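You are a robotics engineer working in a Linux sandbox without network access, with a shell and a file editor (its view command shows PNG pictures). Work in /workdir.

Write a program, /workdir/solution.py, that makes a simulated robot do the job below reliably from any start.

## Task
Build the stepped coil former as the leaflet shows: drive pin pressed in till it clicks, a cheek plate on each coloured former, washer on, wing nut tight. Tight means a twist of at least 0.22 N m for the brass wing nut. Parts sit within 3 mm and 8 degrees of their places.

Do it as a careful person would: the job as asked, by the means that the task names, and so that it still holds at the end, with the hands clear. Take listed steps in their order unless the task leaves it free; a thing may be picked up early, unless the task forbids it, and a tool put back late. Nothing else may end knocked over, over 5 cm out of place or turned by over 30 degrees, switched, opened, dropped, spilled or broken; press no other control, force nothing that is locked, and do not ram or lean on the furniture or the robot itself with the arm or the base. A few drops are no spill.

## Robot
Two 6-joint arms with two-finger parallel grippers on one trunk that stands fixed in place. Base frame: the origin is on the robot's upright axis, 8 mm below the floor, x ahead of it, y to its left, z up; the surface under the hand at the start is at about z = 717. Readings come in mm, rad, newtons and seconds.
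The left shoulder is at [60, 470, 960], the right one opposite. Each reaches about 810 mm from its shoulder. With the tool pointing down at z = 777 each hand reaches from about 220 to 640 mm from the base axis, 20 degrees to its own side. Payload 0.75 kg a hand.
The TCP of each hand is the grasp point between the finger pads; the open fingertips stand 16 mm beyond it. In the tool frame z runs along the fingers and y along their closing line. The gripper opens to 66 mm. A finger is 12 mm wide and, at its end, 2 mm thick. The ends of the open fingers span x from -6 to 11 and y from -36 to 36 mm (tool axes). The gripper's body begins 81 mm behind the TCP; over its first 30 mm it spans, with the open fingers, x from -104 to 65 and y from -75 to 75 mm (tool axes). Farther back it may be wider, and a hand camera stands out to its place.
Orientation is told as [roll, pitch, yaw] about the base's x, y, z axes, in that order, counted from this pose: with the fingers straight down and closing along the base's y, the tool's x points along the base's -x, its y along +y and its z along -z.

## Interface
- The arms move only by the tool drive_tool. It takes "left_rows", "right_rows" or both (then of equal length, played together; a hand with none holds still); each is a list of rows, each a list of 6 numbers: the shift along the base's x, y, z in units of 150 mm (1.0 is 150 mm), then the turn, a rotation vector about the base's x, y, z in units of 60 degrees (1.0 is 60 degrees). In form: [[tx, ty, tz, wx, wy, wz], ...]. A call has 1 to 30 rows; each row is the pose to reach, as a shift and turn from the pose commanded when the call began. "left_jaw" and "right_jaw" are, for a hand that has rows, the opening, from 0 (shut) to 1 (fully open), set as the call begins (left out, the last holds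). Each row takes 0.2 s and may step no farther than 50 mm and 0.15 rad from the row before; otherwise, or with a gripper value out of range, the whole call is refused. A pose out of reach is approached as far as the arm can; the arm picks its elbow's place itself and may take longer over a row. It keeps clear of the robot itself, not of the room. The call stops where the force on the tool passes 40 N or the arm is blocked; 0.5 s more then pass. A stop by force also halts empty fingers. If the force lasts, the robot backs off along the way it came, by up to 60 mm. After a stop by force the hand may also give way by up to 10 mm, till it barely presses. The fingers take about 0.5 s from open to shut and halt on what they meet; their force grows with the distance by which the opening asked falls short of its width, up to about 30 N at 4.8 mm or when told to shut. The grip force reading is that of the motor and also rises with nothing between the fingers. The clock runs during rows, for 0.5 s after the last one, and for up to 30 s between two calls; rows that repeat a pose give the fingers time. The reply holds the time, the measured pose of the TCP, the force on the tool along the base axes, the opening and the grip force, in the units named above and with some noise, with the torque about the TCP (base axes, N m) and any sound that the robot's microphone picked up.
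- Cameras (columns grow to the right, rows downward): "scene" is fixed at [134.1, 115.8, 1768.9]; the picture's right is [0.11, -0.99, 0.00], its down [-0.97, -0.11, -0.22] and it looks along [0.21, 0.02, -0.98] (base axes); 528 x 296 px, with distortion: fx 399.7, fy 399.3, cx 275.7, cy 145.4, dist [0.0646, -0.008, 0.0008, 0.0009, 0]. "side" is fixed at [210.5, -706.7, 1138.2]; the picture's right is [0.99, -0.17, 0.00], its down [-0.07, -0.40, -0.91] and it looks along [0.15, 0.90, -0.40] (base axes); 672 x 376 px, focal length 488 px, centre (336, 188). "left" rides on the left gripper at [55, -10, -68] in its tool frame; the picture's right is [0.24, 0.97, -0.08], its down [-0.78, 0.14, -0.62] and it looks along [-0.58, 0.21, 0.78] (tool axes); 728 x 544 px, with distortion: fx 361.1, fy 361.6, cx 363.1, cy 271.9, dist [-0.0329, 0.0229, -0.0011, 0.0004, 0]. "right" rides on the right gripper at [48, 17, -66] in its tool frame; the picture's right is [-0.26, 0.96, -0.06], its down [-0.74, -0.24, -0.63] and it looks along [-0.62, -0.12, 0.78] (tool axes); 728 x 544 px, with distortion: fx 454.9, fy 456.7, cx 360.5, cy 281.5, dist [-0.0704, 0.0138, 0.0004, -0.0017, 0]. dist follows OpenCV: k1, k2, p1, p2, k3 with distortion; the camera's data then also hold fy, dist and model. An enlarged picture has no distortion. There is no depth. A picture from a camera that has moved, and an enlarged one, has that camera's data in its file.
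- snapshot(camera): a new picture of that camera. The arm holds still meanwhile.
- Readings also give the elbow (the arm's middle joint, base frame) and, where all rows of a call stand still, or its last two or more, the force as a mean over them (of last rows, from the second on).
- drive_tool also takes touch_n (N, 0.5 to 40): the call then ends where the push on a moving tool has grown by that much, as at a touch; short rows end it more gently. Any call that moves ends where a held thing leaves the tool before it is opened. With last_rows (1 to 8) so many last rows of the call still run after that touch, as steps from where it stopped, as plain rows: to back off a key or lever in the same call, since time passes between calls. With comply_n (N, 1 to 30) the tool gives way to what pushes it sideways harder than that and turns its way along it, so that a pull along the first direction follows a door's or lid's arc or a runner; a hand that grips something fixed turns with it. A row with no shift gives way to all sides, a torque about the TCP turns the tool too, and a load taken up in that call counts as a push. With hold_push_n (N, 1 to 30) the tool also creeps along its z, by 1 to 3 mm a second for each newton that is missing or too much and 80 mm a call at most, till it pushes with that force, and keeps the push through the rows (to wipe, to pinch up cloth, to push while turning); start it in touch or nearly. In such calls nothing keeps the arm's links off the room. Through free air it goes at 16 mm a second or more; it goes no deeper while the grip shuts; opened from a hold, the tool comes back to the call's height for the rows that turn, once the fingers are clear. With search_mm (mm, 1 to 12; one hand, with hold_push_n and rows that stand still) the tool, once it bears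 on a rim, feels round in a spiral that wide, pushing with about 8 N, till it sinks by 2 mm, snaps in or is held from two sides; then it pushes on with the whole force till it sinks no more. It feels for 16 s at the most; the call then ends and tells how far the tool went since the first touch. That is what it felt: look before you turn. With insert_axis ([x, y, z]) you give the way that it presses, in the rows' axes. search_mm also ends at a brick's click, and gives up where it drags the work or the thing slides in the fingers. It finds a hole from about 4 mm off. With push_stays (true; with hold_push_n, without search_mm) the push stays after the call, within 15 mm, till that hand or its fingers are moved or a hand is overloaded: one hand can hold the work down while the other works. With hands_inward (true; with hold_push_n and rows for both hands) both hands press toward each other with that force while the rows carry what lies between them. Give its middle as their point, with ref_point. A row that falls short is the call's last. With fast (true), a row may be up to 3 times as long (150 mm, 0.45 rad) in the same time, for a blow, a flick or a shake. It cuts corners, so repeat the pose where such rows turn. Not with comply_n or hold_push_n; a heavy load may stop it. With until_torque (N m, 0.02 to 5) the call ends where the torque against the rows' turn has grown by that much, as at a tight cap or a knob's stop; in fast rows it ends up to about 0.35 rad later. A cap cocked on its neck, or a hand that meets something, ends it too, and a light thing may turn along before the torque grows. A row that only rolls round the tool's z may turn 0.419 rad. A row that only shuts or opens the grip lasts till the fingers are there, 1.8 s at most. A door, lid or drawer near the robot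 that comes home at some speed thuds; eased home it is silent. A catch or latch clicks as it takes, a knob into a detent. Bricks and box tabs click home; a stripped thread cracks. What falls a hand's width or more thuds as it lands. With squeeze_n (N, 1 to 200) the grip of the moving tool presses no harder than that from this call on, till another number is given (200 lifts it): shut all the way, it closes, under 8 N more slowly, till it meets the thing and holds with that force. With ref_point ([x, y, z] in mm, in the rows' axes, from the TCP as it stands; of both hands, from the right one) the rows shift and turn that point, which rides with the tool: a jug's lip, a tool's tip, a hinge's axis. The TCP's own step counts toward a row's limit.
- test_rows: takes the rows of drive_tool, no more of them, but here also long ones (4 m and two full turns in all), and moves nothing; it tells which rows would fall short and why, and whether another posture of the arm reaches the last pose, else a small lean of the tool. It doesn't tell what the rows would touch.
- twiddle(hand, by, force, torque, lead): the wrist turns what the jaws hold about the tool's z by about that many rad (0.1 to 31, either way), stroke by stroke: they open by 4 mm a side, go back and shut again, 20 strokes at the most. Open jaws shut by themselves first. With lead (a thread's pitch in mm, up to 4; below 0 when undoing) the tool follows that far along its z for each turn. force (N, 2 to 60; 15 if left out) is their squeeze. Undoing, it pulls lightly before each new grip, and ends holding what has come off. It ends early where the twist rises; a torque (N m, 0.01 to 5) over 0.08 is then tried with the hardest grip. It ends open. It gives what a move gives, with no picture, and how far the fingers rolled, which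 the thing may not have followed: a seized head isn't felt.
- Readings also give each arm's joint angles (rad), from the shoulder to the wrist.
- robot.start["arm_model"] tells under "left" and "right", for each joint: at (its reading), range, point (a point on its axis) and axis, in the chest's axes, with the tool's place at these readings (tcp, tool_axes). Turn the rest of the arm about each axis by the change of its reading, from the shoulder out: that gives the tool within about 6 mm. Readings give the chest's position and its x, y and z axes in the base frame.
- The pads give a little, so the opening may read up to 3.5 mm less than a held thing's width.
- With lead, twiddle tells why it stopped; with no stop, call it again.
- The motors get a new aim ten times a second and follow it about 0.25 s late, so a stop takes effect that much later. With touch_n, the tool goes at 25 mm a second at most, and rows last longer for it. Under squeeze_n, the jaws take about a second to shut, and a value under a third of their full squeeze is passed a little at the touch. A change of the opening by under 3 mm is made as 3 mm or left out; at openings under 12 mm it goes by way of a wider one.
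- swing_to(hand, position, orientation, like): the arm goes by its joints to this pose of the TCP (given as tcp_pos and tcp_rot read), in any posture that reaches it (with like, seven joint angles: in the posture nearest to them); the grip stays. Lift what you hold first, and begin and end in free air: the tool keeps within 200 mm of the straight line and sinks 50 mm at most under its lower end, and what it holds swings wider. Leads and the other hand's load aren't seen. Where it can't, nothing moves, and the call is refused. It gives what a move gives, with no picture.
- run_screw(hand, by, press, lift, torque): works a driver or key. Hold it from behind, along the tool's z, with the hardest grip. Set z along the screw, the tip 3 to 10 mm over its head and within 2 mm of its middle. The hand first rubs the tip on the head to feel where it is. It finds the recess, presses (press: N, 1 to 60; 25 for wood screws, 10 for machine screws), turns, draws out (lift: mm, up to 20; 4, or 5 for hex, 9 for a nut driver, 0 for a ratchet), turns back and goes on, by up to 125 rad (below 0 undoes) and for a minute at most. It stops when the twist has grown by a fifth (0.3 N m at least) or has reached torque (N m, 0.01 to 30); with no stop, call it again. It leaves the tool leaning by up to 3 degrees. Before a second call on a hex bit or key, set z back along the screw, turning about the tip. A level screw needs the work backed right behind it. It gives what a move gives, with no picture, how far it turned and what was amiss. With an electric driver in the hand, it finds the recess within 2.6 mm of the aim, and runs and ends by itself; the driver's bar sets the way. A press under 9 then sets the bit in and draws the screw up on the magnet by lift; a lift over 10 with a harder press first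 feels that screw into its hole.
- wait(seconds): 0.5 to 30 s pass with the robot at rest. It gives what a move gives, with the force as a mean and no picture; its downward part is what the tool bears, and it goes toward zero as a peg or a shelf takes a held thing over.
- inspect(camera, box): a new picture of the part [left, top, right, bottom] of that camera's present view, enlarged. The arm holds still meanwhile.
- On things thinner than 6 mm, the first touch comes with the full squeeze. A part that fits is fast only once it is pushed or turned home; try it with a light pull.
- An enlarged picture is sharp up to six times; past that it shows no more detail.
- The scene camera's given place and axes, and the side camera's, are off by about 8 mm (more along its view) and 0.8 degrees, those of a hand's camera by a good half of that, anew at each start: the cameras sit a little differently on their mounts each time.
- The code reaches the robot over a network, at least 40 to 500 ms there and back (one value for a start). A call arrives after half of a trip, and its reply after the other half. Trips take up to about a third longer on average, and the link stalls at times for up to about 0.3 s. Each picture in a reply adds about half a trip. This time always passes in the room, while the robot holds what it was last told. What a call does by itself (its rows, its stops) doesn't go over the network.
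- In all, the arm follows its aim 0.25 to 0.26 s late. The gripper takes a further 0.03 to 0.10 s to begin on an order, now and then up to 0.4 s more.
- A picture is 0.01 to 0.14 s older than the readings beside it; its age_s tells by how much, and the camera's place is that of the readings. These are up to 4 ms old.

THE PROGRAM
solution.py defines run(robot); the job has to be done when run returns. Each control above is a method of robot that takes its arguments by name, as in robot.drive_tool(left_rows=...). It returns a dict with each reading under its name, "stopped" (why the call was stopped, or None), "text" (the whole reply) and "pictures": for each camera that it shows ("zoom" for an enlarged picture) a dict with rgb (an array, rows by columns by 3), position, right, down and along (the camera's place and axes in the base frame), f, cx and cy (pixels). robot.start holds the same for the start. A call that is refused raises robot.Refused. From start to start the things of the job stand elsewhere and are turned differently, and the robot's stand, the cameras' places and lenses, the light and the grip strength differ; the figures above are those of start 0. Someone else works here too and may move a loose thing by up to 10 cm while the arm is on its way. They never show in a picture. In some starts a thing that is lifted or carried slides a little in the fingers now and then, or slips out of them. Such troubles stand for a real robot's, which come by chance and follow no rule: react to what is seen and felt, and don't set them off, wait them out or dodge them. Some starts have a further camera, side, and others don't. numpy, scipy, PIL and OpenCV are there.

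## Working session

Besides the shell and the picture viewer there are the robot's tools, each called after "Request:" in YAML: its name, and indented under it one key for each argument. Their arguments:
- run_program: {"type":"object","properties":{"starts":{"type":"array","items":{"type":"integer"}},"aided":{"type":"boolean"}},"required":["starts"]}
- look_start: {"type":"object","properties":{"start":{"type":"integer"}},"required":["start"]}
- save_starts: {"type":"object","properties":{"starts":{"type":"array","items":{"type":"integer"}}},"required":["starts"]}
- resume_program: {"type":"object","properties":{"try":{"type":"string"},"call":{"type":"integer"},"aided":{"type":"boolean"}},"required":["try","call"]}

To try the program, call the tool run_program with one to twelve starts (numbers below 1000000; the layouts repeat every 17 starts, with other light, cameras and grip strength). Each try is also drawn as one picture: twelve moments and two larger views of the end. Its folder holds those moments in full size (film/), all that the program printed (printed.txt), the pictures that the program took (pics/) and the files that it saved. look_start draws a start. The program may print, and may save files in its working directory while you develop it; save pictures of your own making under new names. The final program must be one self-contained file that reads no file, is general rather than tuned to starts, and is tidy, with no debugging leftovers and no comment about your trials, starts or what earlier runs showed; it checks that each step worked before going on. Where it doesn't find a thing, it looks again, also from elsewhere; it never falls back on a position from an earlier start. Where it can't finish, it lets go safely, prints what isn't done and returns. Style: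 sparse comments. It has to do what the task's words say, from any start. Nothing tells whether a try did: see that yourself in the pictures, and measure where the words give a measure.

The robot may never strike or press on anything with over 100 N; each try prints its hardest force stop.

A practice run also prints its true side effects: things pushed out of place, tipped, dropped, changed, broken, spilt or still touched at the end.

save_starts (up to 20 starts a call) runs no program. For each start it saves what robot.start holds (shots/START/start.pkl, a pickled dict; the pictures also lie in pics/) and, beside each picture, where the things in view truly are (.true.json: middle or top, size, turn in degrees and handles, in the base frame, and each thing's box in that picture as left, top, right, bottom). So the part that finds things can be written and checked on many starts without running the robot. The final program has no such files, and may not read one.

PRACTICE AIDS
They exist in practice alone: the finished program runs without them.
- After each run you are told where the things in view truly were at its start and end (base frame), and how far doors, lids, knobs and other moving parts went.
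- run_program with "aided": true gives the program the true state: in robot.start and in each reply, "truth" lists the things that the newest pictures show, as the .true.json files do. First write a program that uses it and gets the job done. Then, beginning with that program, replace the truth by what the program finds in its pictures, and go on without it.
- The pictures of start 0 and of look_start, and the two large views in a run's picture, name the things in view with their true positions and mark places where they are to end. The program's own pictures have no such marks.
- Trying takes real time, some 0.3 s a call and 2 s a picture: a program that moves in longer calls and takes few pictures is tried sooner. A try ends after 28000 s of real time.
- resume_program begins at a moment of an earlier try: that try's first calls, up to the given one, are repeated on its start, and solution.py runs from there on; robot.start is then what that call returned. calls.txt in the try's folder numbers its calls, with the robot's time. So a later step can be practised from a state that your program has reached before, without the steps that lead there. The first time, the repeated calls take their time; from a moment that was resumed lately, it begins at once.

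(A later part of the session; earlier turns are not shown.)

```bash
cd /workdir && cat src/p1* src/p2*
```

```text
"""Builds the stepped coil former: drive pin, formers and cheek plates, washer, wing nut.

Lengths are in mm and poses are 4x4 matrices. Things are located by fitting their edges in the
hand cameras' pictures; the same fits calibrate the arms, whose readings are some degrees off.
"""
from collections import Counter, namedtuple
from contextlib import suppress
from copy import copy
from functools import lru_cache
from itertools import product

import cv2
import numpy as np
from numpy.linalg import inv, norm
from scipy.spatial.transform import Rotation

PI = np.pi
UP = np.array([0.0, 0.0, 1.0])
DOWNWARD = np.diag([-1.0, 1.0, -1.0, 1.0])
OPEN = 66.0
TIP = 16.1
PAD_X = 3.2
BODY_FRONT = 175.0

# Nominal length, width, corner radius and height; all things share one measured scale.
SIZES = {
    'white': (88, 46, 19.3, 12), 'blue': (81, 41, 17.2, 12), 'green': (74, 36, 15.1, 12),
    'yellow': (67, 31, 13.0, 12), 'red': (60, 26, 10.9, 12), 'cheek': (100, 56, 16, 4),
    'washer': (30, 30, 15, 3), 'nut': (50, 21, 10, 12), 'pin': (6, 6, 3, 94),
    'block': (26, 26, 3, 22), 'mandrel': (130, 100, 12, 30), 'lying nut': (22, 50, 5, 7),
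}
FORMERS = ('white', 'blue', 'green', 'yellow', 'red')
HUES = {'red': 0, 'yellow': 48, 'green': 130, 'blue': 220}
NAMES = {**{kind: kind + ' former' for kind in FORMERS}, 'cheek': 'cheek plate', 'washer': 'washer',
         'nut': 'wing nut', 'pin': 'drive pin', 'mandrel': 'mandrel'}
WING = ((8.9, 1.1), (16.1, 10.2), (22.2, 10.2), (24.7, 2.9), (20.4, -4.6), (11, -9.9))
PIN_X, PIN_TOP, POST_TOP = 20.0, 80.0, 95.7


# ---------------------------------------------------------------- poses

def unit(v):
    v = np.asarray(v, float)
    return v / (norm(v, axis=-1, keepdims=True) + 1e-12)


def shift(x=0.0, y=0.0, z=0.0):
    T = np.eye(4)
    T[:3, 3] = x, y, z
    return T


def turn(x=0.0, y=0.0, z=0.0):
    T = np.eye(4)
    T[:3, :3] = cv2.Rodrigues(np.array([x, y, z], float))[0]
    return T


def exp6(d):
    return shift(*d[:3]) @ turn(*d[3:])


def log6(T):
    return np.r_[T[:3, 3], Rotation.from_matrix(T[:3, :3]).as_rotvec()]


def at(T):
    return T[:3, 3].copy()


def carry(T, points):
    return np.asarray(points, float) @ T[:3, :3].T + T[:3, 3]


def gap6(A, B):
    """Shift and turn from pose B to pose A, along the base axes."""
    return np.r_[at(A) - at(B), log6(A @ inv(B))[3:]]


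def heading(T):
    return np.arctan2(T[1, 0], T[0, 0])


def lean(T):
    return np.arccos(min(abs(T[2, 2]), 1.0))


def level(T):
    return shift(*at(T)) @ turn(z=heading(T))


def wrap(angle, period=2 * PI):
    return (angle + period / 2) % period - period / 2


def apart(A, B):
    return norm(A[:2, 3] - B[:2, 3])


def facing_like(T, other):
    return T if abs(wrap(heading(T) - heading(other))) < PI / 2 else T @ turn(z=PI)


# ---------------------------------------------------------------- shapes

# A row of lines: point, tangent, wall, tube radius. A lower edge's wall is the outward normal of
# the side above it times its height. A row of solids: x, length, width, corner, bottom, top.
Shape = namedtuple('Shape', 'lines solids')


def edges(points, tangents, wall=(0, 0, 0), tube=0.0):
    columns = (points, tangents, wall, [tube])
    return np.hstack([np.broadcast_to(c, (len(points), np.shape(c)[-1])) for c in columns])


def line(p, q, n, **more):
    p, q = np.array(p, float), np.array(q, float)
    return edges(p + np.outer((np.arange(n) + 0.5) / n, q - p), unit(q - p), **more)


def ring(r, z, x=0.0, n=24, wall=0.0):
    a = (np.arange(n) + 0.5) * 2 * PI / n
    out = np.c_[np.cos(a), np.sin(a), 0 * a]
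    return edges(r * out + [x, 0, z], np.cross(UP, out), wall * out)


def rod(r, bottom, top, x=0.0, n=12):
    return np.vstack([line((x, 0, bottom), (x, 0, top), n, tube=t) for t in (r, -r)])


def outline(length, width, r, z, wall=0.0):
    corners = []
    for k, (sx, sy) in enumerate([(1, 1), (-1, 1), (-1, -1), (1, -1)]):
        a = (k + np.arange(5) / 4) * PI / 2
        x, y = sx * (length / 2 - r) + r * np.cos(a), sy * (width / 2 - r) + r * np.sin(a)
        corners += list(np.c_[x, y, 0 * a + z])
    return np.vstack([line(p, q, int(np.clip(norm(q - p) / 3.5, 2, 14)), wall=wall * np.cross(unit(q - p), UP))
                      for p, q in zip(corners, corners[1:] + corners[:1])])


def plate(kind, z=0.0):
    length, width, r, height = SIZES[kind]
    if kind == 'washer':
        lines = [ring(r, z, n=48), ring(r, z - height, wall=height), ring(5.5, z, n=32)]
    else:
        lines = [outline(length, width, r, z), outline(length, width, r, z - height, height)[::2],
                 ring(5.3, z), ring(3.3, z, PIN_X, 16), ring(3.3, z, -PIN_X, 16)]
    return lines, [(0, length, width, r, z - height, z)]


def wing_nut():
    lines = [ring(9, 0, n=40), ring(5.3, 0, n=32), ring(10.55, -12, n=32, wall=24)]
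    for sx, sy in product((1, -1), repeat=2):
        rim = np.array([(x * sx, 1.6 * sy, z) for x, z in WING])
        lines += [line(rim[0], rim[1], 8), line(rim[1], rim[2], 6)]
        lines += [line(p, q, 5, wall=(0, 10 * sy, 0)) for p, q in zip(rim[2:], rim[3:])]
    return lines, [(0, 18, 18, 9, -12, 0)]


# The nut's frame about the point between its wing tips, halfway between the two ways in which it lies.
ON_SIDE = turn(z=PI / 2) @ turn(1.93) @ shift(z=-2.9)


def lying_nut():
    lines = []
    for r, z, facing in ((9, 0, 10), (10.55, -12, -10)):
        face = np.vstack([ring(r, z, n=32)[18:30], ring(5.3, z, n=12)])
        face[:, 8] = facing
        lines += [ring(r, z, n=32)[2:14], face]
    for side in (1, -1):
        rim = np.array([(x * side, 1.6, z) for x, z in WING])
        lines += [line(p, q, 7) for p, q in zip(rim, rim[1:])]
    points, tangents, walls = np.split(np.vstack(lines)[:, :9], 3, 1) @ ON_SIDE[:3, :3].T
    return [edges(points + at(ON_SIDE), tangents, walls)], []


def mandrel(stack):
    lines = [outline(100, 58, 16, 0), outline(100, 58, 16, -14, 14)[::2], outline(129, 99, 11.6, -15.5)[::2],
             ring(3.93, POST_TOP, n=32)]
    solids = [(0, 100, 58, 16, -14, 0), (0, 10, 10, 5, 0, POST_TOP)]
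    z = 0
    for kind in stack[1:]:
        z += SIZES[kind][3]
        more = plate(kind, z)
        lines, solids = lines + more[0], solids + more[1]
    lines.append(rod(5, z + 3, POST_TOP - 2))
    if stack:
        solids.append((PIN_X, 6, 6, 3, 0, PIN_TOP))
    else:
        lines.append(ring(3.05, 0, x=PIN_X))
    return lines, solids


@lru_cache(maxsize=None)
def shape(kind, scale, stack=()):
    """The edges of a thing, about the middle of its top face (of the mandrel: of its foot's)."""
    if kind == 'mandrel':
        lines, solids = mandrel(stack)
    elif kind == 'nut':
        lines, solids = wing_nut()
    elif kind == 'lying nut':
        lines, solids = lying_nut()
    elif kind == 'block':
        lines, solids = [outline(26, 26, 3, 0), ring(3.2, 0)], [(0, 26, 26, 3, -22, 0)]
    elif kind == 'pin':
        lines, solids = [rod(3, -92, -2, n=30), ring(1.9, 0, n=20)], [(0, 6, 6, 3, -94, 0)]
    elif kind == 'lying pin':
        lines, solids = [rod(3, -92, -2, n=24)] + [line((0, -2, z), (0, 2, z), 6) for z in (0, -94)], []
    else:
        lines, solids = plate(kind)
    return Shape(np.vstack(lines) * np.r_[[scale] * 3, [1] * 6, scale], np.array(solids) * scale)


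def finger_corners(opening, side, height):
    inner, outer = opening / 2 + 0.094 * height, opening / 2 + 1.68 + 0.435 * height
    back, front = -1.6 - 0.347 * height, 8.44 + 0.202 * height
    return np.array([(x, side * y, TIP - height) for x in (back, front) for y in (inner, outer)])


def fingers(opening):
    lines = []
    for side in (1, -1):
        tip, low, high = (finger_corners(opening, side, h) for h in (0, 22, 30))
        lines += [line(tip[0], tip[2], 8), line(tip[0], high[0], 16), line(tip[3], low[3], 16)]
    return Shape(np.vstack(lines), [])


def outside(points, length, width, r):
    """Distance of points from a rounded rectangle, negative within it."""
    d = np.abs(points[..., :2]) - [length / 2 - r, width / 2 - r]
    return norm(np.maximum(d, 0), axis=-1) + np.minimum(d.max(-1), 0) - r


def hidden(points, eye, solids):
    out = np.zeros(len(points), bool)
    slope = (eye - points) / np.maximum(eye[2] - points[:, 2:], 1)
    for x, length, width, r, bottom, top in solids:
        under = points[:, 2] < top - 0.5
        rise = np.linspace(np.maximum(bottom - points[under, 2], 0.4), top - points[under, 2], 12)
        ray = points[under] + rise[..., None] * slope[under] - [x, 0, 0]
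        out[under] |= outside(ray, length, width, r).min(0) < -0.45
    return out


# ---------------------------------------------------------------- pictures

Fit = namedtuple('Fit', 'pose quality shown info form', defaults=[None])
FREE = (30, 30, 30, 0.2, 0.2, 0.2)
FLAT = (3, 3, 3, 0.002, 0.002, 0.2)


class Picture:
    """An undistorted picture; cam is the best known pose of its camera."""

    def __init__(self, data):
        self.rgb = np.ascontiguousarray(data['rgb'], np.float32)
        self.light = cv2.GaussianBlur((self.rgb / 255) ** 2.2, (0, 0), 0.8)
        self.f, self.centre = data['f'], np.array([data['cx'], data['cy']]) - 0.5
        self.cam = shift(*data['position'])
        self.cam[:3, :3] = Rotation.from_matrix(np.c_[data['right'], data['down'], data['along']]).as_matrix()
        self.clear = np.pad(np.ones(np.array(self.rgb.shape[:2]) - 6, np.uint8), 3)
        self.arm = self.q = None

    def pixels(self, points):
        """Where points, given in the camera's frame, are shown."""
        return self.f * points[..., :2] / np.maximum(points[..., 2:], 1.0) + self.centre

    def sample(self, uv, image=None):
        uv = np.clip(uv, -9999, 9999).astype(np.float32)
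        return cv2.remap(self.light if image is None else image, uv, None, cv2.INTER_LINEAR,
                         borderMode=cv2.BORDER_REPLICATE)

    def shows(self, uv):
        k = np.clip(np.round(uv), 0, np.array(self.clear.shape[::-1]) - 1).astype(int)
        return self.clear[k[..., 1], k[..., 0]] > 0

    def cover(self, points):
        """Marks what the convex hull of these points, in the camera's frame, hides."""
        uv = self.pixels(points[points[:, 2] > 8])
        if len(uv) > 2:
            hull = cv2.convexHull(np.round(uv).astype(np.int32))
            cv2.fillConvexPoly(self.clear, hull, 0)
            cv2.polylines(self.clear, [hull], True, 0, int(self.f / 40))


def project(pic, lines, T):
    """Points, pixels and picture normals of edges at the pose T in the camera's frame."""
    points, tangents = carry(T, lines[:, :3]), lines[:, 3:6] @ T[:3, :3].T
    points = points + lines[:, 9:] * unit(np.cross(tangents, points))
    uv = pic.pixels(points)
    along = unit(pic.pixels(points + 0.1 * tangents) - uv)
    return points, uv, np.c_[along[:, 1], -along[:, 0]]


def visible(pic, model, T):
    """The edges that the picture can show, and their share of those that face the camera."""
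    points, uv, _ = project(pic, model.lines, T)
    eye, own, walls = at(inv(T)), carry(inv(T), points), model.lines[:, 6:9]
    facing = (np.sum(walls * unit(eye - own), 1) * pic.f > 5 * points[:, 2]) | ~walls.any(1)
    facing &= ~hidden(own, eye, model.solids)
    shown = facing & pic.shows(uv) & (points[:, 2] > 15)
    return model.lines[shown], shown.sum() / max(facing.sum(), 1)


def edge_peaks(pic, uv, normals, reach):
    """Offsets of the three strongest edges across each point, and how far each is trusted."""
    steps = np.arange(-reach - 2, reach + 2.1)
    along = np.c_[-normals[:, 1], normals[:, 0]][:, None]
    across = uv[:, None] + steps[None, :, None] * normals[:, None]
    strips = [pic.sample(across + k * along) for k in (-3, -1.5, 0, 1.5, 3)]
    profile = np.mean(strips, 0)
    slope = norm(profile[:, 2:] - profile[:, :-2], axis=2) / 2
    slope -= 0.08 * norm(strips[4] + strips[3] - strips[1] - strips[0], axis=2)[:, 1:-1]
    a, b, c = slope[:, :-2], slope[:, 1:-1], slope[:, 2:]
    gain = 116 * (profile[:, 2:-2].mean(2) + 0.004) ** -0.55
    power = np.where((b >= a) & (b > c) & pic.shows(across[:, 2:-2]), b * gain, 0)
    offset = steps[2:-2] + np.clip(0.5 * (a - c) / np.minimum(a - 2 * b + c, -1e-9), -0.5, 0.5)
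    best = np.argsort(-power, 1)[:, :3]
    offset, power = np.take_along_axis(offset, best, 1), np.take_along_axis(power, best, 1)
    return offset, np.clip((power - 1.5) / 3, 0, 1) * (0.3 + 0.7 * power / (np.abs(power[:, :1]) + 1e-6))


def fit(pics, model, guess, slack=FREE, reach=4.0):
    """Moves a shape onto the edges within reach; slack tells how far each of its axes may stray."""
    T, prior = guess.copy(), np.diag(np.array(slack, float) ** -2)
    for span in (reach, reach / 2, reach / 4, 0):
        targets, shown = [], 0
        for pic in pics:
            view = inv(pic.cam)
            lines, share = visible(pic, model, view @ T)
            if len(lines) > 8:
                points, uv, normals = project(pic, lines, view @ T)
                pixels = int(np.clip(span * pic.f / points[:, 2].mean(), 3, 60))
                targets.append((pic, view, lines, uv, normals, pixels, *edge_peaks(pic, uv, normals, pixels)))
                shown = max(shown, share)
        if not targets:
            return Fit(T, 0.0, 0.0, prior)
        for narrow in (2, 3, 4, 6):
            info, pull, hits = np.zeros((6, 6)), np.zeros(6), []
            for pic, view, lines, uv0, normals, pixels, offset, trust in targets:
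                C, sigma = view @ T, max(pixels / narrow, 0.7)
                points, uv, _ = project(pic, lines, C)
                miss = offset - np.sum((uv - uv0) * normals, 1)[:, None]
                weight = trust / (1 + (miss / sigma) ** 2) ** 2
                pick = np.arange(len(miss)), np.argmax(weight, 1)
                miss, weight = miss[pick], weight[pick]
                g = np.c_[normals, -np.sum(normals * points[:, :2], 1) / points[:, 2]] * pic.f / points[:, 2:]
                J = np.c_[g @ C[:3, :3], np.cross(points - at(C), g) @ C[:3, :3]]
                info += J.T @ (J * weight[:, None]) / sigma ** 2
                pull += J.T @ (weight * miss) / sigma ** 2
                hits.append((np.abs(miss) < 1.2) & (weight > 0.01))
            T = T @ exp6(np.linalg.solve(info + prior, pull - prior @ log6(inv(guess) @ T)))
    return Fit(T, np.concatenate(hits).mean(), shown, info)


def edge_maps(pic, xs, ys, z):
    """The picture laid on a level plane, as edge strengths in 12 directions."""
    points = carry(inv(pic.cam), np.stack([*np.meshgrid(xs, ys), np.full((len(ys), len(xs)), z)], -1))
    uv = pic.pixels(points)
    blur = 0.35 * pic.f * (xs[1] - xs[0]) / max(pic.cam[2, 3] - z, 50)
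    image = pic.sample(uv, cv2.GaussianBlur(pic.rgb, (0, 0), max(blur, 0.6)))
    valid = cv2.erode((pic.shows(uv) & (points[..., 2] > 20)).astype(np.uint8), np.ones((3, 3)))
    gx, gy = cv2.Sobel(image, -1, 1, 0) / 8, cv2.Sobel(image, -1, 0, 1) / 8
    xx, yy, xy = (gx * gx).sum(2), (gy * gy).sum(2), (gx * gy).sum(2)
    power, maps = valid * (xx + yy) / (xx + yy + 50), []
    for angle in np.arange(12) * PI / 6:
        match = 0.5 + 0.5 * ((xx - yy) * float(np.cos(angle)) + 2 * xy * float(np.sin(angle))) / (xx + yy + 1e-3)
        spread = cv2.dilate(power * np.square(match * match), np.ones((2, 2)))
        maps.append(cv2.GaussianBlur(spread, (0, 0), 0.7))
    return maps


def scan(pic, models, middle, half, step=2.0, count=3, period=PI):
    """For each shape, the level poses about middle at which its top edges fit the picture best."""
    pad = int(max(norm(m.lines[:, :2], axis=1).max() for m in models) / step) + 3
    n = int(half / step)
    grid = np.arange(-n - pad, n + pad + 1) * step
    xs, ys, size = grid + middle[0], grid + middle[1], 2 * n + 1
    maps, results = {}, []
    for model in models:
        lines = model.lines
        upper = (np.abs(lines[:, 5]) < 0.9) & ~lines[:, 6:9].any(1)
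        lines = lines[upper & ~hidden(lines[:, :3], 1e5 * UP, model.solids)][::2]
        heights = 3 * np.round(lines[:, 2] / 3)
        for z in set(heights) - set(maps):
            maps[z] = edge_maps(pic, xs, ys, middle[2] + z)
        turns = max(int(period * norm(lines[:, :2], axis=1).max() / (1.8 * step)), 1)
        best, best_yaw = np.zeros((2, size, size), np.float32)
        for yaw in np.arange(turns) * period / turns:
            cells = np.round(carry(turn(z=yaw), lines[:, :3])[:, :2] / step + 0.5).astype(int) + pad
            ways = np.round((np.arctan2(lines[:, 4], lines[:, 3]) + yaw) * 12 / PI + 6).astype(int) % 12
            score = np.zeros((size, size), np.float32)
            for (x, y), way, z in zip(cells, ways, heights):
                score += maps[z][way][y:y + size, x:x + size]
            best_yaw[score > best] = yaw
            np.maximum(best, score, out=best)
        found = []
        for _ in range(count):
            y, x = np.unravel_index(np.argmax(best), best.shape)
            if best[y, x] > 0.25 * len(lines):
                found.append(shift(xs[x + pad], ys[y + pad], middle[2]) @ turn(z=best_yaw[y, x]))
            cv2.circle(best, (int(x), int(y)), int(14 / step), 0, -1)
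        results.append(found)
    return results


def scan_upright(pics, radius, length, middle, half, count=6):
    """Poses about middle, the height of its top, at which the pictures agree on a standing rod."""
    grid = np.arange(-half, half + 0.1, 1.0)
    xs, ys = np.meshgrid(grid + middle[0], grid + middle[1])
    votes, voters = np.zeros((2, *xs.shape), np.float32)
    for pic in pics:
        view = inv(pic.cam)
        rows, columns = np.indices(pic.clear.shape)
        upright = unit(pic.f * view[:2, 2] - (np.dstack([columns, rows]) - pic.centre) * view[2, 2])
        across = np.float32(upright[..., ::-1] * [1, -1])
        soft = cv2.GaussianBlur(pic.rgb, (0, 0), 0.9)
        gx, gy = cv2.Sobel(soft, -1, 1, 0) / 8, cv2.Sobel(soft, -1, 0, 1) / 8
        power = np.sum((gx * across[..., :1] + gy * across[..., 1:]) ** 2, 2)
        other = np.sum(gx * gx + gy * gy, 2) - power
        strength = cv2.dilate(power / (power + 12 * other + 12), np.ones((3, 3)))
        for z in middle[2] - np.linspace(0.05, 0.95, 10) * length:
            points = carry(view, np.dstack([xs, ys, np.full_like(xs, z)]))
            uv = pic.pixels(points)
            side = pic.sample(uv, across) * radius * pic.f / np.maximum(points[..., 2:], 20)
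            shown = pic.shows(uv) & (points[..., 2] > 20)
            votes += shown * np.sqrt(pic.sample(uv + side, strength) * pic.sample(uv - side, strength))
            voters += shown
    score, found = votes / (voters + 8), []
    for _ in range(count):
        y, x = np.unravel_index(np.argmax(score), score.shape)
        found.append(shift(xs[y, x], ys[y, x], middle[2]))
        cv2.circle(score, (int(x), int(y)), 10, 0, -1)
    return found


def gleam(pics, start, end, radius):
    """How much a stretch looks like a bare rod: a grey streak between darker rims, and none past its ends."""
    parts, score, count = np.linspace(-0.2, 1.2, 57), 0, 0
    own = np.abs(parts - 0.5) < 0.5
    for pic in pics:
        points = carry(inv(pic.cam), start + np.outer(parts, end - start))
        across = radius * unit(np.cross(points[-1] - points[0], points))
        uv = pic.pixels(points + np.linspace(-1, 1, 11)[:, None, None] * across)
        rgb, shown = pic.sample(uv, pic.rgb), pic.shows(uv).all(0)
        light = rgb.mean(2)
        middle = np.where(rgb.min(2) > 0.7 * rgb.max(2), light, 0)[2:-2].max(0)
        streak = shown & (middle > 1.25 * np.maximum(light[:3].min(0), light[-3:].min(0)) + 8)
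        score, count = score + streak[own].sum() - streak[~own].sum(), count + shown[own].sum()
    return score / max(count, 70)


def scan_lying(pic, radius, length, middle, half, count=4):
    """Level poses about middle that lie along thin bright streaks."""
    streaks, size = copy(pic), int(2 * radius * pic.f / norm(at(pic.cam) - middle)) + 1
    streaks.rgb = np.dstack([cv2.morphologyEx(pic.rgb.min(2), cv2.MORPH_TOPHAT, np.ones((size, size)))] * 3)
    sides = Shape(np.vstack([line((-length / 2, y, 0), (length / 2, y, 0), 32) for y in (-1.5, 1.5)]), [])
    return scan(streaks, [sides], middle, half, 1.25, count)[0]
```

```bash
cd /workdir && cat src/p3.py
```

```text
# ---------------------------------------------------------------- arms

class Trouble(Exception):
    """A step did not work."""


class Missing(Trouble):
    """A thing was not found anywhere."""


JOINTS = [0, 1, 3, 4, 5, 6]
ERROR_SPREAD = np.array([0.04, 0.02, 0.02, 0.04, 0.04, 0.04, 3, 3, 3, 0.01, 0.01, 0.01, 0.5, 0.5, 0.5, 0.01, 0.01, 0.01])
PLAY = np.array([5.3, 13, 6.7, 1.6, 1.7, 4.5]) / 1000
STIFFNESS = np.array([220, 220, 270, 120, 120, 60]) * 1000
SAG = np.array([0, 55, 13, 36, -21, 0]) / 1e6
ROW_UNITS = np.repeat([150, PI / 3], 3)


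class Arm:
    """One arm. Poses are those of the true fingers; q holds the joint angles as read."""

    def __init__(self, robot, side):
        self.robot, self.side = robot, side
        model, chest = robot.start['arm_model'][side], np.array(robot.start['chest position'])
        self.zero, self.limits = np.array(model['at'])[JOINTS], np.array(model['range'])[JOINTS]
        self.points, self.axes = np.array(model['point'])[JOINTS] + chest, unit(np.array(model['axis'])[JOINTS])
        self.flange = shift(*(model['tcp'] + chest))
        self.flange[:3, :3] = Rotation.from_matrix(np.transpose(model['tool_axes'])).as_matrix()
        self.shoulder = self.points[1]
        self.out = np.sign(self.shoulder[1])
        self.error = np.zeros(18)
        self.lead, self.moves_here, self.heard = np.zeros(6), 0, ''
        self.read(robot.start)
        self.lens = Picture(robot.start['pictures'][side])
        self.given_mount = self.mount = inv(self.forward(self.q)[0]) @ self.lens.cam
        self.load = self.held = None

    def read(self, reply):
        T = shift(*reply[self.side + '_tcp_pos'])
        T[:3, :3] = Rotation.from_euler('xyz', reply[self.side + '_tcp_rot']).as_matrix()
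        self.q = self.solve(T @ DOWNWARD, np.array(reply[self.side + '_joint angles'])[JOINTS])[0]
        self.width, self.twist = reply[self.side + '_width'], reply[self.side + '_ft_torque'][2]
        self.force = np.array(reply[self.side + '_force'])  #DEV
        self.heard += str(reply.get('heard') or '')
        return reply

    def distance(self, T):
        return norm(T[:2, 3] - self.shoulder[:2])

    def forward(self, q):
        """Tool pose and Jacobian of the arm as it is drawn."""
        T, axes, points = np.eye(4), [], []
        for axis, point, angle in zip(self.axes, self.points, q - self.zero):
            axes.append(T[:3, :3] @ axis)
            points.append(carry(T, point))
            joint = turn(*(axis * angle))
            joint[:3, 3] = point - joint[:3, :3] @ point
            T = T @ joint
        T = T @ self.flange
        return T, np.hstack([np.cross(axes, at(T) - points), axes]).T

    def solve(self, goal, q):
        for _ in range(30):
            T, J = self.forward(q)
            step = np.linalg.lstsq(J, gap6(goal, T), rcond=1e-7)[0]
            size = np.abs(step).max()
            q = q + step * min(1, 0.5 / (size + 1e-12))
            if size < 1e-5:
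                return q, True
        return q, False

    def base(self):
        return shift(*self.shoulder) @ exp6(self.error[6:12]) @ shift(*-self.shoulder)

    def pose(self, q=None):
        q = self.q if q is None else q
        return self.base() @ self.forward(q + self.error[:6])[0] @ exp6(self.error[12:])

    def joints(self, goal, near=None):
        """Joint readings that put the fingers at goal, or None where they cannot get there."""
        goal = inv(self.base()) @ goal @ inv(exp6(self.error[12:]))
        wrist = carry(goal @ inv(self.flange), self.points[4]) - self.shoulder
        if not 200 < norm(wrist) < 598:
            return None
        if near is None:
            near = np.array([0, 0.5, 1.3, 0, 1.2, 0])
            reach = at(self.forward(near)[0]) - self.shoulder
            near[0] = wrap(np.arctan2(wrist[1], wrist[0]) - np.arctan2(reach[1], reach[0])) * self.axes[0, 2]
            T, J = self.forward(near)
            near[5] = wrap(heading(goal) - heading(T)) * np.sign(J[5, 5])
        q, found = self.solve(goal, near + self.error[:6])
        q = q - self.error[:6]
        q[5] = wrap(q[5])
        free = np.all((q > self.limits[:, 0] + 0.05) & (q < self.limits[:, 1] - 0.05))
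        return q if found and free and q[4] > 0.15 else None

    def strain(self, goal):
        """How awkward a pose is for the arm; infinite out of reach."""
        q = self.joints(goal)
        if q is None or abs(q[5]) > 2.8:
            return np.inf
        stretch = norm(carry(goal @ inv(self.flange), self.points[4]) - self.shoulder)
        return 0.02 * q[5] ** 2 + max(stretch - 560, 0) ** 2 / 400 + 3 * max(0.6 - q[4], 0) + 0.5 * abs(q[3])

    def sensitivity(self, q, point):
        """How a thing seen at point shifts and turns with each of the arm's errors."""
        T, J = self.pose(q), self.forward(q + self.error[:6])[1]
        J = np.hstack([J, np.eye(6), np.kron(np.eye(2), T[:3, :3])])
        pivots = np.repeat([at(T), self.shoulder, at(T)], 6, 0)
        J[:3] += np.cross(J[3:].T, point - pivots).T
        return J

    def way(self, goal, step):
        """Joint readings along the straight line to goal, easing in and out."""
        end = self.joints(goal)
        if end is None:
            raise Trouble(f'the {self.side} hand cannot reach {at(goal).round()}')
        start, change = at(self.pose()), end - self.q
        swing = max(norm(self.forward(self.q + k * change)[1][3:] @ change) for k in (0, 0.5, 1))
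        n = int(1.6 * max(norm(at(goal) - start) / step, swing / 0.11)) + 1
        path = []
        for part in (1 - np.cos(np.arange(1, n) * PI / n)) / 2:
            q = self.q + part * change
            T = self.pose(q)
            T[:3, 3] = start + part * (at(goal) - start)
            straight = self.joints(T, q)
            path.append(q if straight is None else straight)
        return path + [end]

    def command(self, q):
        """The pose to ask for, so that the arm sags to these joint readings."""
        return self.forward(q + SAG * self.forward(q)[1][2])[0]

    def drive(self, path, pressing=False, **options):
        """Follows joint readings; each joint's command leads it by the play of its friction."""
        while path:
            part, path = path[:26], path[26:]
            before, start, rows = self.command(self.q + self.lead), self.q, []
            for k, q in enumerate(part):
                lead = PLAY * np.clip((q - (part[k - 2] if k > 1 else start)) / 4e-4, -1, 1)
                rows.append(gap6(self.command(q + lead), before))
            n = int(max(norm(rows[0][:3]) / 45, norm(rows[0][3:]) / 0.14)) + 1
            rows = [rows[0] * k / n for k in range(1, n)] + rows + rows[-1:]
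            reply = self.send((rows / ROW_UNITS).tolist(), **options)
            self.lead = q + lead - self.q
            log('drive', side=self.side, q0=start, aim=q, lead=lead, q=self.q, n=len(rows), reply=reply)  #DEV
            if reply['stopped']:
                self.lead = np.zeros(6)
            if self.load and (self.width < 1.5 or 'left the tool' in (reply['stopped'] or '')):
                raise Trouble(f'the {NAMES[self.unload().kind]} slipped out of the fingers')
            if reply['stopped']:
                break
            if not pressing:
                self.moves_here = 1 if norm(q - start) > 0.15 else min(self.moves_here + 1, 3)
                self.lead += (lead - self.lead) / self.moves_here
        return reply

    def send(self, rows, opening=None, **options):
        options[self.side + '_rows'] = rows
        if opening is not None:
            options[self.side + '_jaw'] = float(np.clip(opening / OPEN, 0, 1))
        return self.read(self.robot.drive_tool(**options))

    def unload(self):
        thing, self.load = self.load, None
        thing.pose = self.pose() @ self.held
        return thing

    def jaws(self, opening, **options):
        return self.send([[0.0] * 6] * 3, opening, **options)

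    def move(self, goal, step=33, **options):
        reply = self.drive(self.way(goal, step), **options)
        if reply['stopped'] and not options.get('pressing'):
            raise Trouble(f"the {self.side} arm was stopped: {reply['stopped']}")
        return reply

    def settle(self, goal, tolerance=0.6, tries=6, point=(0, 0, TIP)):
        """Moves until a point of the hand rests where goal puts it; its height matters less."""
        for _ in range(tries):
            miss = carry(goal, point) - carry(self.pose(), point)
            note('   settle', miss)  #DEV
            if norm(miss * [1, 1, 0.4]) < tolerance:
                break
            self.move(goal, 12)

    def wrist(self, q=None):
        """How far the upright hand is rolled, clockwise from above."""
        return -np.sign(self.forward(self.q)[1][5, 5]) * (self.q if q is None else q)[5]

    def roll(self, goal, **options):
        change = np.r_[np.zeros(5), np.sign(self.forward(self.q)[1][5, 5]) * (self.wrist() - goal)]
        parts = np.linspace(0, 1, int(abs(change[5]) / 0.25) + 2)
        return self.drive([self.q + part * change for part in parts], fast=True, **options)

    def windup(self, force):
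        """How far each joint gives while the hand pushes straight down."""
        return -self.forward(self.q)[1][2] * force / STIFFNESS

    def press(self, goal, force, then=(), **options):
        """Pushes straight down at goal, and keeps the push through any further poses."""
        path, windup = self.way(goal, 3), self.windup(force)
        wound = np.clip(self.lead - np.clip(self.lead, -PLAY, PLAY), *np.sort([0 * windup, 0.7 * windup], 0))
        more = [self.joints(T, path[-1]) for T in then]
        parts = np.linspace(0, 1, len(path) + 3)[1:]
        path = [q + wound + part * (windup - wound) for q, part in zip(path + 2 * path[-1:], parts)]
        return self.drive(path + [q + windup for q in more if q is not None], pressing=True, **options)

    def pulled_in(self, T):
        """The first pose from T toward the shoulder that the hand can reach."""
        inward = unit((self.shoulder - at(T)) * [1, 1, 0])
        poses = (shift(*distance * inward) @ T for distance in range(0, 200, 8))
        return next((pose for pose in poses if self.joints(pose) is not None), T)

    def travel(self, goal, height, **options):
        """Goes up to a height, across and down again."""
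        here = self.pose()
        if here[2, 3] < height - 8:
            self.move(self.pulled_in(shift(z=height - here[2, 3]) @ here))
        self.move(self.pulled_in(shift(z=max(height - goal[2, 3], 0)) @ goal), **options)
        if goal[2, 3] < height - 1:
            self.move(goal)

    def clear_of_robot(self, q, margin=10):
        """Whether the robot itself is out of the way of these joint readings."""
        before, goal = self.forward(self.q + self.lead)[0], self.forward(q)[0]
        stops = [self.forward(self.q + part * (q - self.q))[0] for part in (0.25, 0.5, 0.75, 1)]
        stops = [shift(z=max(before[2, 3] - T[2, 3], 0) * (1 - k / 4)) @ T for k, T in enumerate(stops)]
        rows = np.array([gap6(T, before) for T in stops + [goal, shift(-margin, 0, -0.8 * margin) @ goal]])
        for last, row in zip(rows[:, 3:], rows[1:, 3:]):
            if norm(row - last) > PI:
                row -= 2 * PI * unit(row)
        text = self.robot.test_rows(**{self.side + '_rows': (rows / ROW_UNITS).tolist()})['text']
        if 'fall short' in text: note('REFUSED', at(goal), text[text.index('fall short'):][:150])  #DEV
        return 'fall short' not in text

    def look(self, point=None):
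        """A picture of the whole view, or an enlarged one of what is round a point."""
        size = np.array(self.lens.clear.shape[::-1])
        box = np.r_[0, 0, size]
        if point is not None:
            middle = self.lens.pixels(carry(inv(self.pose() @ self.mount), point))
            box = box / 3 + np.tile(np.clip(middle - size / 6, 0, size * 2 / 3), 2)
        pic = Picture(self.robot.inspect(camera=self.side, box=box.astype(int).tolist())['pictures']['zoom'])
        pic.arm, pic.q = self, self.solve(pic.cam @ inv(self.given_mount), self.q)[0]
        pic.cam = self.pose(pic.q) @ self.mount
        return pic

    def cover_fingers(self, pic):
        for side in (1, -1):
            corners = np.vstack([finger_corners(self.width, side, h) for h in range(0, 100, 10)])
            pic.cover(carry(inv(self.mount) if pic.arm is self else inv(pic.cam) @ self.pose(), corners))

    def find_mount(self, pics):
        """Places the camera against the open fingers, which stand still in the mean picture."""
        mean = copy(pics[0])
        mean.light = np.mean([pic.light for pic in pics], 0)
        mean.cam = self.given_mount
        slack = (10, 10, 10, 0.01, 0.01, 0.01)
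        fits = [fit([mean], fingers(self.width), shift(x, y), slack, 7) for x, y in product((-7, 0, 7), repeat=2)]
        best = max(fits, key=lambda f: f.quality)
        if best.quality < 0.6:
            raise Trouble(f'the {self.side} camera does not show its fingers')
        self.mount = inv(best.pose) @ self.given_mount
        return best


Sighting = namedtuple('Sighting', 'pic mark seen info')


def calibrate(arms, sightings, scale):
    """Finds the arms' errors and the things' scale at which all sightings of each thing agree."""
    def placed(o):
        T = o.seen.copy()
        T[:3, 3] *= scale
        return o.pic.arm.pose(o.pic.q) @ o.pic.arm.mount @ T

    marks = {o.mark: level(placed(o)) for o in sightings}
    first = 18 * len(arms) + 1
    column = {mark: first + 6 * k for k, mark in enumerate(marks)}
    floor = np.diag([0.15] * 3 + [0.0005] * 3) ** 2
    for tolerance in (400, 100, 30, 10, 5, 3, 3, 3):
        stiffness = np.r_[np.tile(ERROR_SPREAD, len(arms)) ** -2, 0.04 ** -2, np.full(6 * len(marks), 1e-6)]
        strain = np.r_[np.concatenate([arm.error for arm in arms]), scale - 0.97, np.zeros(6 * len(marks))]
        for mark, T in marks.items():
            tilt = log6(inv(level(T)) @ T)[3:5]
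            k = column[mark] + 3
            strain[k:k + 2], stiffness[k:k + 2] = tilt, 1e6 / (1 + (norm(tilt) * 1e3 / tolerance) ** 2) ** 2
        H, pull, misses = np.diag(stiffness), -stiffness * strain, []
        for o in sightings:
            arm, T = o.pic.arm, placed(o)
            mark, own = marks[o.mark], np.kron(np.eye(2), T[:3, :3].T)
            J = np.zeros((6, len(pull)))
            k = 18 * arms.index(arm)
            J[:, k:k + 18] = arm.sensitivity(o.pic.q, at(T))
            J[:3, first - 1] = T[:3, :3] @ o.seen[:3, :3].T @ at(o.seen)
            J[:, column[o.mark]:column[o.mark] + 6] = -np.kron(np.eye(2), mark[:3, :3])
            J, miss = own @ J, own @ gap6(T, facing_like(mark, T))
            weight = inv(inv(o.info) + floor)
            misses.append(miss)
            weight = weight / (1 + miss @ weight @ miss / tolerance ** 2)
            H += J.T @ weight @ J
            pull -= J.T @ weight @ miss
        step = np.linalg.solve(H, pull)
        for k, arm in enumerate(arms):
            arm.error = arm.error + step[18 * k:18 * k + 18]
        scale += step[first - 1]
        marks = {mark: T @ exp6(step[column[mark]:column[mark] + 6]) for mark, T in marks.items()}
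    return round(scale, 4), marks, np.array(misses)
```

```bash
cd /workdir && cat src/p4.py
```

```text
# ---------------------------------------------------------------- the bench

LANDMARKS = FORMERS + ('cheek', 'mandrel')
STOCK = {**dict.fromkeys(SIZES, 1), 'cheek': len(FORMERS)}
# Nominal height of each thing's top over the table while it lies ready on its board.
READY = {**dict.fromkeys(FORMERS, 20), 'cheek': 22, 'washer': 21, 'nut': 20, 'lying nut': 7, 'block': 30,
         'mandrel': 30, 'pin': 102}
BOARD = 8.0


class Board(namedtuple('Board', 'pose length width')):
    def rim(self):
        return carry(self.pose, outline(self.length, self.width, 1, 0)[:, :3])

    def distance(self, T):
        return outside(at(inv(self.pose) @ T), self.length, self.width, 1)


class Thing:
    """A part; its form is its kind, unless it has fallen over."""

    def __init__(self, kind, pose, known=True):
        self.kind, self.form, self.pose, self.known = kind, kind, pose, known

    def seen_as(self, f):
        self.form, self.pose, self.known = f.form or self.kind, f.pose, True

    def grip_frame(self):
        return level(self.pose) if self.form == 'lying nut' else self.pose


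class Bench:
    """Knows where things are, and looks for them."""

    def __init__(self, robot):
        self.robot = robot
        self.arms = [Arm(robot, 'left'), Arm(robot, 'right')]
        self.scale, self.table = 0.97, 712.0
        self.things, self.boards, self.stack = [], [], ()

    def shape(self, kind):
        return shape(kind, self.scale, self.stack if kind == 'mandrel' else ())

    def every(self, kind):
        return [thing for thing in self.things if thing.kind == kind]

    @property
    def mandrel(self):
        return self.every('mandrel')[0]

    def seat(self, kind):
        """Where the next thing belongs, in the mandrel's frame."""
        if kind == 'pin':
            return shift(PIN_X * self.scale, 0, PIN_TOP * self.scale)
        return shift(z=self.scale * sum(SIZES[k][3] for k in self.stack[1:] + (kind,)))

    def other(self, arm):
        return self.arms[arm is self.arms[0]]

    def cruise(self, arm):
        """The height at which the hand and its load pass over the post."""
        hang = TIP + (78 if arm.load and arm.load.kind == 'pin' else 8)
        return self.table + (READY['mandrel'] + POST_TOP) * self.scale + hang + 18

    def park(self, arm):
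        place = shift(arm.shoulder[0] + 250, arm.shoulder[1] + 20 * arm.out, self.table + 270) @ DOWNWARD
        if norm(at(place) - at(arm.pose())) > 40:
            arm.travel(place, self.cruise(arm))

    def make_way(self, arm, goal):
        other = self.other(arm)
        if min(apart(other.pose(), T) for T in (goal, arm.pose())) < 380 or other.pose()[1, 3] * other.out < 150:
            self.park(other)

    def go(self, arm, goal, **options):
        self.make_way(arm, goal)
        arm.travel(goal, self.cruise(arm), **options)

    def look(self, arm):
        pic = arm.look()
        arm.cover_fingers(pic)
        return pic

    def hull(self, kind):
        length, width, r, height = np.array(SIZES[kind]) * self.scale
        return np.vstack([outline(length, width, 0.99 * r, z)[:, :3] for z in (0, -height)])

    def cover_load(self, pic):
        arm = pic.arm
        if arm.load:
            pic.cover(carry(inv(arm.mount) @ arm.held, self.hull(arm.load.kind)))
        return pic

    def viewpoint(self, arm, place, roll, distance=270, sway=0.0, tilts=(0.3, 0.1, -0.1, -0.35)):
        """A pose from which the hand's camera looks down on a place, as steeply as the arm allows."""
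        spot = at(arm.mount) + distance * unit([-0.42, -arm.mount[1, 3] / 83, 1])
        yaw = np.arctan2(place[1] - arm.shoulder[1], place[0] - arm.shoulder[0]) + roll
        for tilt, short in product(tilts, (0, 0.12)):
            x, y = place[:2] + short * (arm.shoulder[:2] - place[:2])
            T = shift(x, y, self.table + 20) @ turn(z=yaw) @ turn(sway, tilt) @ DOWNWARD @ shift(*-spot)
            if 200 < T[0, 3] < max(place[0] + 40, 480) and arm.joints(T) is not None:
                return T
        return None

    def middle_of(self, pic):
        ray = pic.cam[:3, :3] @ [0, -0.25 if pic.arm else 0, 1]
        return (at(pic.cam) + ray * (self.table - pic.cam[2, 3]) / ray[2])[:2]

    def right_colour(self, kind, pic, T):
        """Whether a plate seen at T has its own colour; their outlines differ little."""
        if kind not in FORMERS + ('cheek',):
            return True
        uv = pic.pixels(carry(inv(pic.cam) @ T, self.hull(kind) * [0.72, 0.72, 0]))
        if not pic.shows(uv).any():
            return False
        rgb = np.median(pic.sample(uv[None, pic.shows(uv)], pic.rgb), 1, keepdims=True)
        hue, saturation, _ = cv2.cvtColor(rgb / 255, cv2.COLOR_RGB2HSV)[0, 0]
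        colour = 'white' if saturation < 0.28 else min(HUES, key=lambda name: abs(wrap(hue - HUES[name], 360)))
        return colour in ('red', 'yellow') if kind == 'cheek' else colour == kind

    def landmarks_in(self, pic):
        found, middle = [], self.middle_of(pic)
        for kinds, count, period in ((FORMERS, 2, PI), (['cheek'], 5, PI), (['mandrel'], 1, 2 * PI)):
            models = [self.shape(kind) for kind in kinds]
            top = self.table + READY[kinds[0]] * self.scale
            for kind, model, poses in zip(kinds, models, scan(pic, models, [*middle, top], 220, 2.5, count, period)):
                found += [(kind, fit([pic], model, T, FREE, 6)) for T in poses]
        kept = []
        for kind, f in sorted(found, key=lambda item: -item[1].quality):
            alone = all(apart(f.pose, g.pose) > 20 for _, g in kept)
            if alone and f.quality > 0.8 and f.shown > 0.7 and self.right_colour(kind, pic, f.pose):
                kept.append((kind, f))
        return kept

    def sighting(self, pic, thing, f):
        seen = inv(pic.cam) @ f.pose
        seen[:3, 3] /= self.scale
        return Sighting(pic, thing, seen, f.info)

    def adjust(self, pics, sightings):
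        self.scale, marks, misses = calibrate(self.arms, sightings, self.scale)
        note('cal', len(sightings), self.scale, np.median(np.abs(misses), 0) * [1, 1, 1, 57, 57, 57])  #DEV
        for thing, T in marks.items():
            thing.pose = T
        self.table = np.median([T[2, 3] - READY[thing.kind] * self.scale for thing, T in marks.items()])
        for pic in pics:
            pic.cam = pic.arm.pose(pic.q) @ pic.arm.mount

    def survey(self):
        """Looks over the bench from many sides, calibrates both arms and lists the things."""
        pics, sightings = [], []
        for arm in self.arms:
            far = 430 if arm.out > 0 else -270
            ys = np.linspace(far, 70, 4)
            views = [(350, ys[0], 0, 290, 0), (350, ys[1], -0.9, 260, 0.2), (380, ys[2], -1.9, 280, -0.1),
                     (330, ys[1], -2.5, 230, 0), (330, ys[2], -0.6, 230, -0.2), (380, ys[3], 0, 280, 0),
                     (380, ys[2], 0.7, 260, 0.2), (380, ys[0], 1.5, 270, -0.2), (340, ys[1], 2.4, 280, 0.1),
                     (350, ys[3], 1.0, 260, 0)]
            own = []
            for x, y, *how in views:
                T = self.viewpoint(arm, np.array([x, y]), *how)
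                if T is not None:
                    self.go(arm, T, opening=OPEN)
                    own.append(arm.look())
            arm.find_mount(own)
            for pic in own:
                arm.cover_fingers(pic)
                pic.cam = arm.pose(pic.q) @ arm.mount
                pics.append(pic)
                found = self.landmarks_in(pic)
                for kind, f in found:
                    known = [thing for thing in self.every(kind) if apart(thing.pose, f.pose) < 35]
                    if not known:
                        self.things.append(Thing(kind, f.pose))
                    sightings.append(self.sighting(pic, (known or self.things)[-1], f))
                if found:
                    self.adjust(pics, sightings)
        sightings = []
        for pic, thing in product(pics, self.things):
            f = fit([pic], self.shape(thing.kind), thing.pose, FREE, 1.5)
            if f.quality > 0.8 and f.shown > 0.7:
                sightings.append(self.sighting(pic, thing, f))
        if min(sum(o.pic.arm is arm for o in sightings) for arm in self.arms) < 8:
            raise Trouble('too few parts are in view')
        self.adjust(pics, sightings)
        counts, self.things = Counter(o.mark for o in reversed(sightings)), []
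        for thing, count in counts.items():
            mistaken = any(n > count and apart(other.pose, thing.pose) < 20 for other, n in counts.items())
            if not mistaken and thing.pose[2, 3] > self.table and len(self.every(thing.kind)) < STOCK[thing.kind]:
                self.things.append(thing)
        self.list_the_rest(pics)
        for pic in pics: show('survey', pic, [(self.shape(t.kind), t.pose) for t in self.things] + [(Shape(outline(*b[1:], 1, 0), []), b.pose) for b in self.boards])  #DEV
        note('table', self.table, [(t.kind, at(t.pose).round().tolist(), t.known) for t in self.things], [np.r_[at(b.pose), b[1:]] for b in self.boards])  #DEV

    def list_the_rest(self, pics):
        """Adds the boards, the small things and whatever the survey has not shown yet."""
        for group, others in ((FORMERS, ('mandrel', 'block', 'nut', 'pin')), (('cheek',), ('washer',))):
            seen = [at(thing.pose) for thing in self.things if thing.kind in group]
            if not seen:
                raise Trouble('a board of parts is not in view')
            middle = shift(*np.mean(seen, 0))
            self.boards.append(self.board(pics, middle))
            arm = min(self.arms, key=lambda arm: arm.distance(middle))
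            for kind in others + group:
                while len(self.every(kind)) < STOCK[kind]:
                    thing = Thing(kind, middle, known=False)
                    self.things.append(thing)
                    f = self.spot(thing, [pic for pic in pics if pic.arm is arm])
                    if self.convincing(thing, f):
                        thing.seen_as(f)

    def board(self, pics, middle):
        """The wooden board round middle, told from the table by its warmer colour."""
        span, top = np.arange(-280, 280, 2.0), self.table + BOARD * self.scale
        grid = np.dstack(np.meshgrid(span + middle[0, 3], span + middle[1, 3], top))
        warmth, voters = np.zeros((2, *grid.shape[:2]))
        for pic in pics:
            uv = pic.pixels(carry(inv(pic.cam), grid))
            red, _, blue = np.moveaxis(pic.sample(uv, pic.rgb), 2, 0)
            warmth += pic.shows(uv) * (red - blue) / (red + blue + 10)
            voters += pic.shows(uv)
        warmth /= np.maximum(voters, 1)
        near = norm(grid - at(middle), axis=2) < 90
        wood = warmth > (np.median(warmth[near]) + np.percentile(warmth[voters > 0], 40)) / 2
        for thing in self.things:
            if thing.kind in FORMERS:
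                wood &= outside(carry(inv(thing.pose), grid), *SIZES[thing.kind][:3]) > 5
        labels = cv2.connectedComponents(cv2.morphologyEx(np.uint8(wood), cv2.MORPH_OPEN, np.ones((7, 7))))[1]
        points = grid[np.isin(labels, labels[near]) & (labels > 0)]
        if not len(points):
            raise Trouble('a board of parts is not in view')
        centre, size, degrees = cv2.minAreaRect(np.float32(points[:, :2]))
        return Board(shift(*centre, top) @ turn(z=np.radians(degrees)), *size)

    def guesses(self, kind, pic):
        """Poses at which a thing might lie in a picture: on a board, on the table or on the post."""
        tops = {READY[kind], SIZES[kind][3] + BOARD}
        areas = [([*self.middle_of(pic), self.table + top * self.scale], 200) for top in tops]
        if self.stack and kind != 'mandrel':
            areas += [(carry(self.mandrel.pose, z * UP), 50) for z in (self.seat(kind)[2, 3], POST_TOP * self.scale)]
        step, period = 1.25 if SIZES[kind][0] < 55 else 2.5, 2 * PI if kind in ('mandrel', 'lying nut') else PI
        poses = [T for area in areas for T in scan(pic, [self.shape(kind)], *area, step, STOCK[kind] + 1, period)[0]]
        return [T @ turn(y=pitch) for T in poses for pitch in ((0.27, -0.27) if kind == 'lying nut' else [0])]

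    def clicked(self):
        return any(sound in arm.heard for arm in self.arms for sound in ('snap', 'click'))

    def pin_in_hole(self, pics):
        """The best fit of the pin as it stands, and may lean, in the mandrel."""
        length = (PIN_TOP + 8) * self.scale
        model = Shape(self.shape('pin').lines + np.r_[length * UP, np.zeros(7)], [])
        pivot = self.mandrel.pose @ self.seat('pin') @ shift(z=4 * (not self.clicked()) - length)
        best = max((fit(pics, model, pivot @ turn(*tilt), (0.3, 0.3, 1, 0.05, 0.05, 0.001), 2)
                    for tilt in product(np.arange(-3, 4) * 0.025, repeat=2)), key=lambda f: f.quality)
        return best._replace(pose=best.pose @ shift(z=length))

    def standing_pins(self, pics):
        middle = [*np.mean([self.middle_of(pic) for pic in pics], 0), self.table + READY['pin'] * self.scale]
        poses = scan_upright(pics, 3 * self.scale, 94 * self.scale, middle, 330, 10)
        return [fit(pics, self.shape('pin'), T, FLAT, 2) for T in poses if apart(T, self.mandrel.pose) > 40]

    def lying_pins(self, pics):
        radius, length, fits = 3 * self.scale, 94 * self.scale, []
        for pic in pics:
            for T, height in product(scan_lying(pic, radius, length, [*self.middle_of(pic), self.table], 200), (3, 11, 22, 32)):
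                lift = (at(pic.cam) - at(T)) * height / (pic.cam - T)[2, 3]
                guess = shift(*lift) @ T @ shift(-length / 2) @ turn(y=-PI / 2)
                f = fit(pics, self.shape('lying pin'), guess, (9, 9, 9, 0.2, 0.2, 0.001), 6)
                for pose in (f.pose @ shift(z=z) for z in sorted(range(-20, 21, 2), key=abs)):
                    likeness = gleam(pics, at(pose), carry(pose, -length * UP), radius)
                    fits.append(f._replace(pose=pose, quality=(f.quality + likeness) / 2, form='lying pin'))
        return fits

    def resting(self, form, pics):
        model, fits = self.shape(form), []
        for pic in pics:
            for T in self.guesses(form, pic):
                alone = fit([pic], model, T, FREE, 4)
                if alone.quality > 0.45 and self.right_colour(form, pic, alone.pose):
                    starts = (T, FLAT), (level(alone.pose), FLAT), (alone.pose, FREE)
                    fits += [fit(pics, model, *start, 2)._replace(form=form) for start in starts]
        return fits

    def spot(self, thing, pics):
        """The best fit of a thing to all the pictures together."""
        kind = thing.kind
        if kind == 'pin':
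            fits = self.standing_pins(pics) + self.lying_pins(pics) + [self.pin_in_hole(pics)]
        else:
            fits = self.resting(kind, pics)
        if kind == 'nut':
            fits += self.resting('lying nut', pics)
        fits = [f for f in fits if f.shown > 0.7 and f.pose[2, 3] > self.table - 4
                and self.near_boards(f.pose, kind) and self.vacant(thing, f.pose)]
        best = max(fits, key=lambda f: f.quality - 0.03 * (lean(f.pose) > 0.01), default=Fit(thing.pose, 0, 0, None))
        note('spot', best.form or kind, at(best.pose), sorted([round(float(f.quality), 2) for f in fits])[::-1][:6])  #DEV
        show('spot ' + kind, pics[-1], [(self.shape(best.form or kind), best.pose)])  #DEV
        return best

    def convincing(self, thing, f):
        """Whether a fit leaves no doubt; bare metal and things on the post show fewer of their edges."""
        if thing.kind in ('pin', 'mandrel'):
            return f.quality > 0.6
        return f.quality > (0.65 if apart(f.pose, self.mandrel.pose) < 5 else 0.75)

    def near_boards(self, T, kind):
        return min(board.distance(T) for board in self.boards) < (230 if kind == 'mandrel' else 140)

    def vacant(self, thing, T):
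        """Whether no other thing is known to be at T."""
        others = [other for other in self.things if other.known and other is not thing]
        if thing.kind == 'pin':
            return True
        if self.mandrel in others and apart(T, self.mandrel.pose) < 30:
            return (inv(self.mandrel.pose @ self.seat(thing.kind)) @ T)[2, 3] > -2.5
        return all(norm(at(T) - at(other.pose)) > 10 for other in others)

    def look_around(self, place):
        """Pictures of a place from up to three sides."""
        arm, pics = min(self.arms, key=lambda arm: arm.distance(place) + 150 * bool(arm.load)), []
        views = [self.viewpoint(arm, at(place), roll, 350 if arm.load else 290) for roll in (0, 0.8, -0.8, 1.6, -1.6, 2.3, -2.3)]
        views = sorted([T for T in views if T is not None][:3], key=lambda T: arm.joints(T)[5], reverse=bool(arm.q[5] > 0))
        for T in views:
            self.go(arm, T, opening=None if arm.load else OPEN)
            pics.append(self.cover_load(self.look(arm)))
        return pics

    def find(self, thing):
        """Looks for a thing where it was last, then around there, then all over the bench."""
        last, fits = shift(*np.clip(at(thing.pose)[:2], [220, -450], [520, 600])), []
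        places = [shift(x, y) for x, y in product((220, 340, 460), range(-450, 650, 150))]
        places = [place for place in places if self.near_boards(place, thing.kind)]
        for place in [last] + sorted(places, key=lambda place: abs(apart(place, last) - 90)):
            pics = self.look_around(place)
            if len(pics) > 1:
                fits.append(self.spot(thing, pics))
                if self.convincing(thing, fits[-1]):
                    break
        best = max(fits, key=lambda f: f.quality + self.convincing(thing, f), default=None)
        if best is None or best.quality < 0.55:
            raise Missing(f'the {NAMES[thing.kind]} is nowhere to be seen')
        thing.seen_as(best)
        note('FOUND', thing.form, at(thing.pose), lean(thing.pose), best.quality)  #DEV
```

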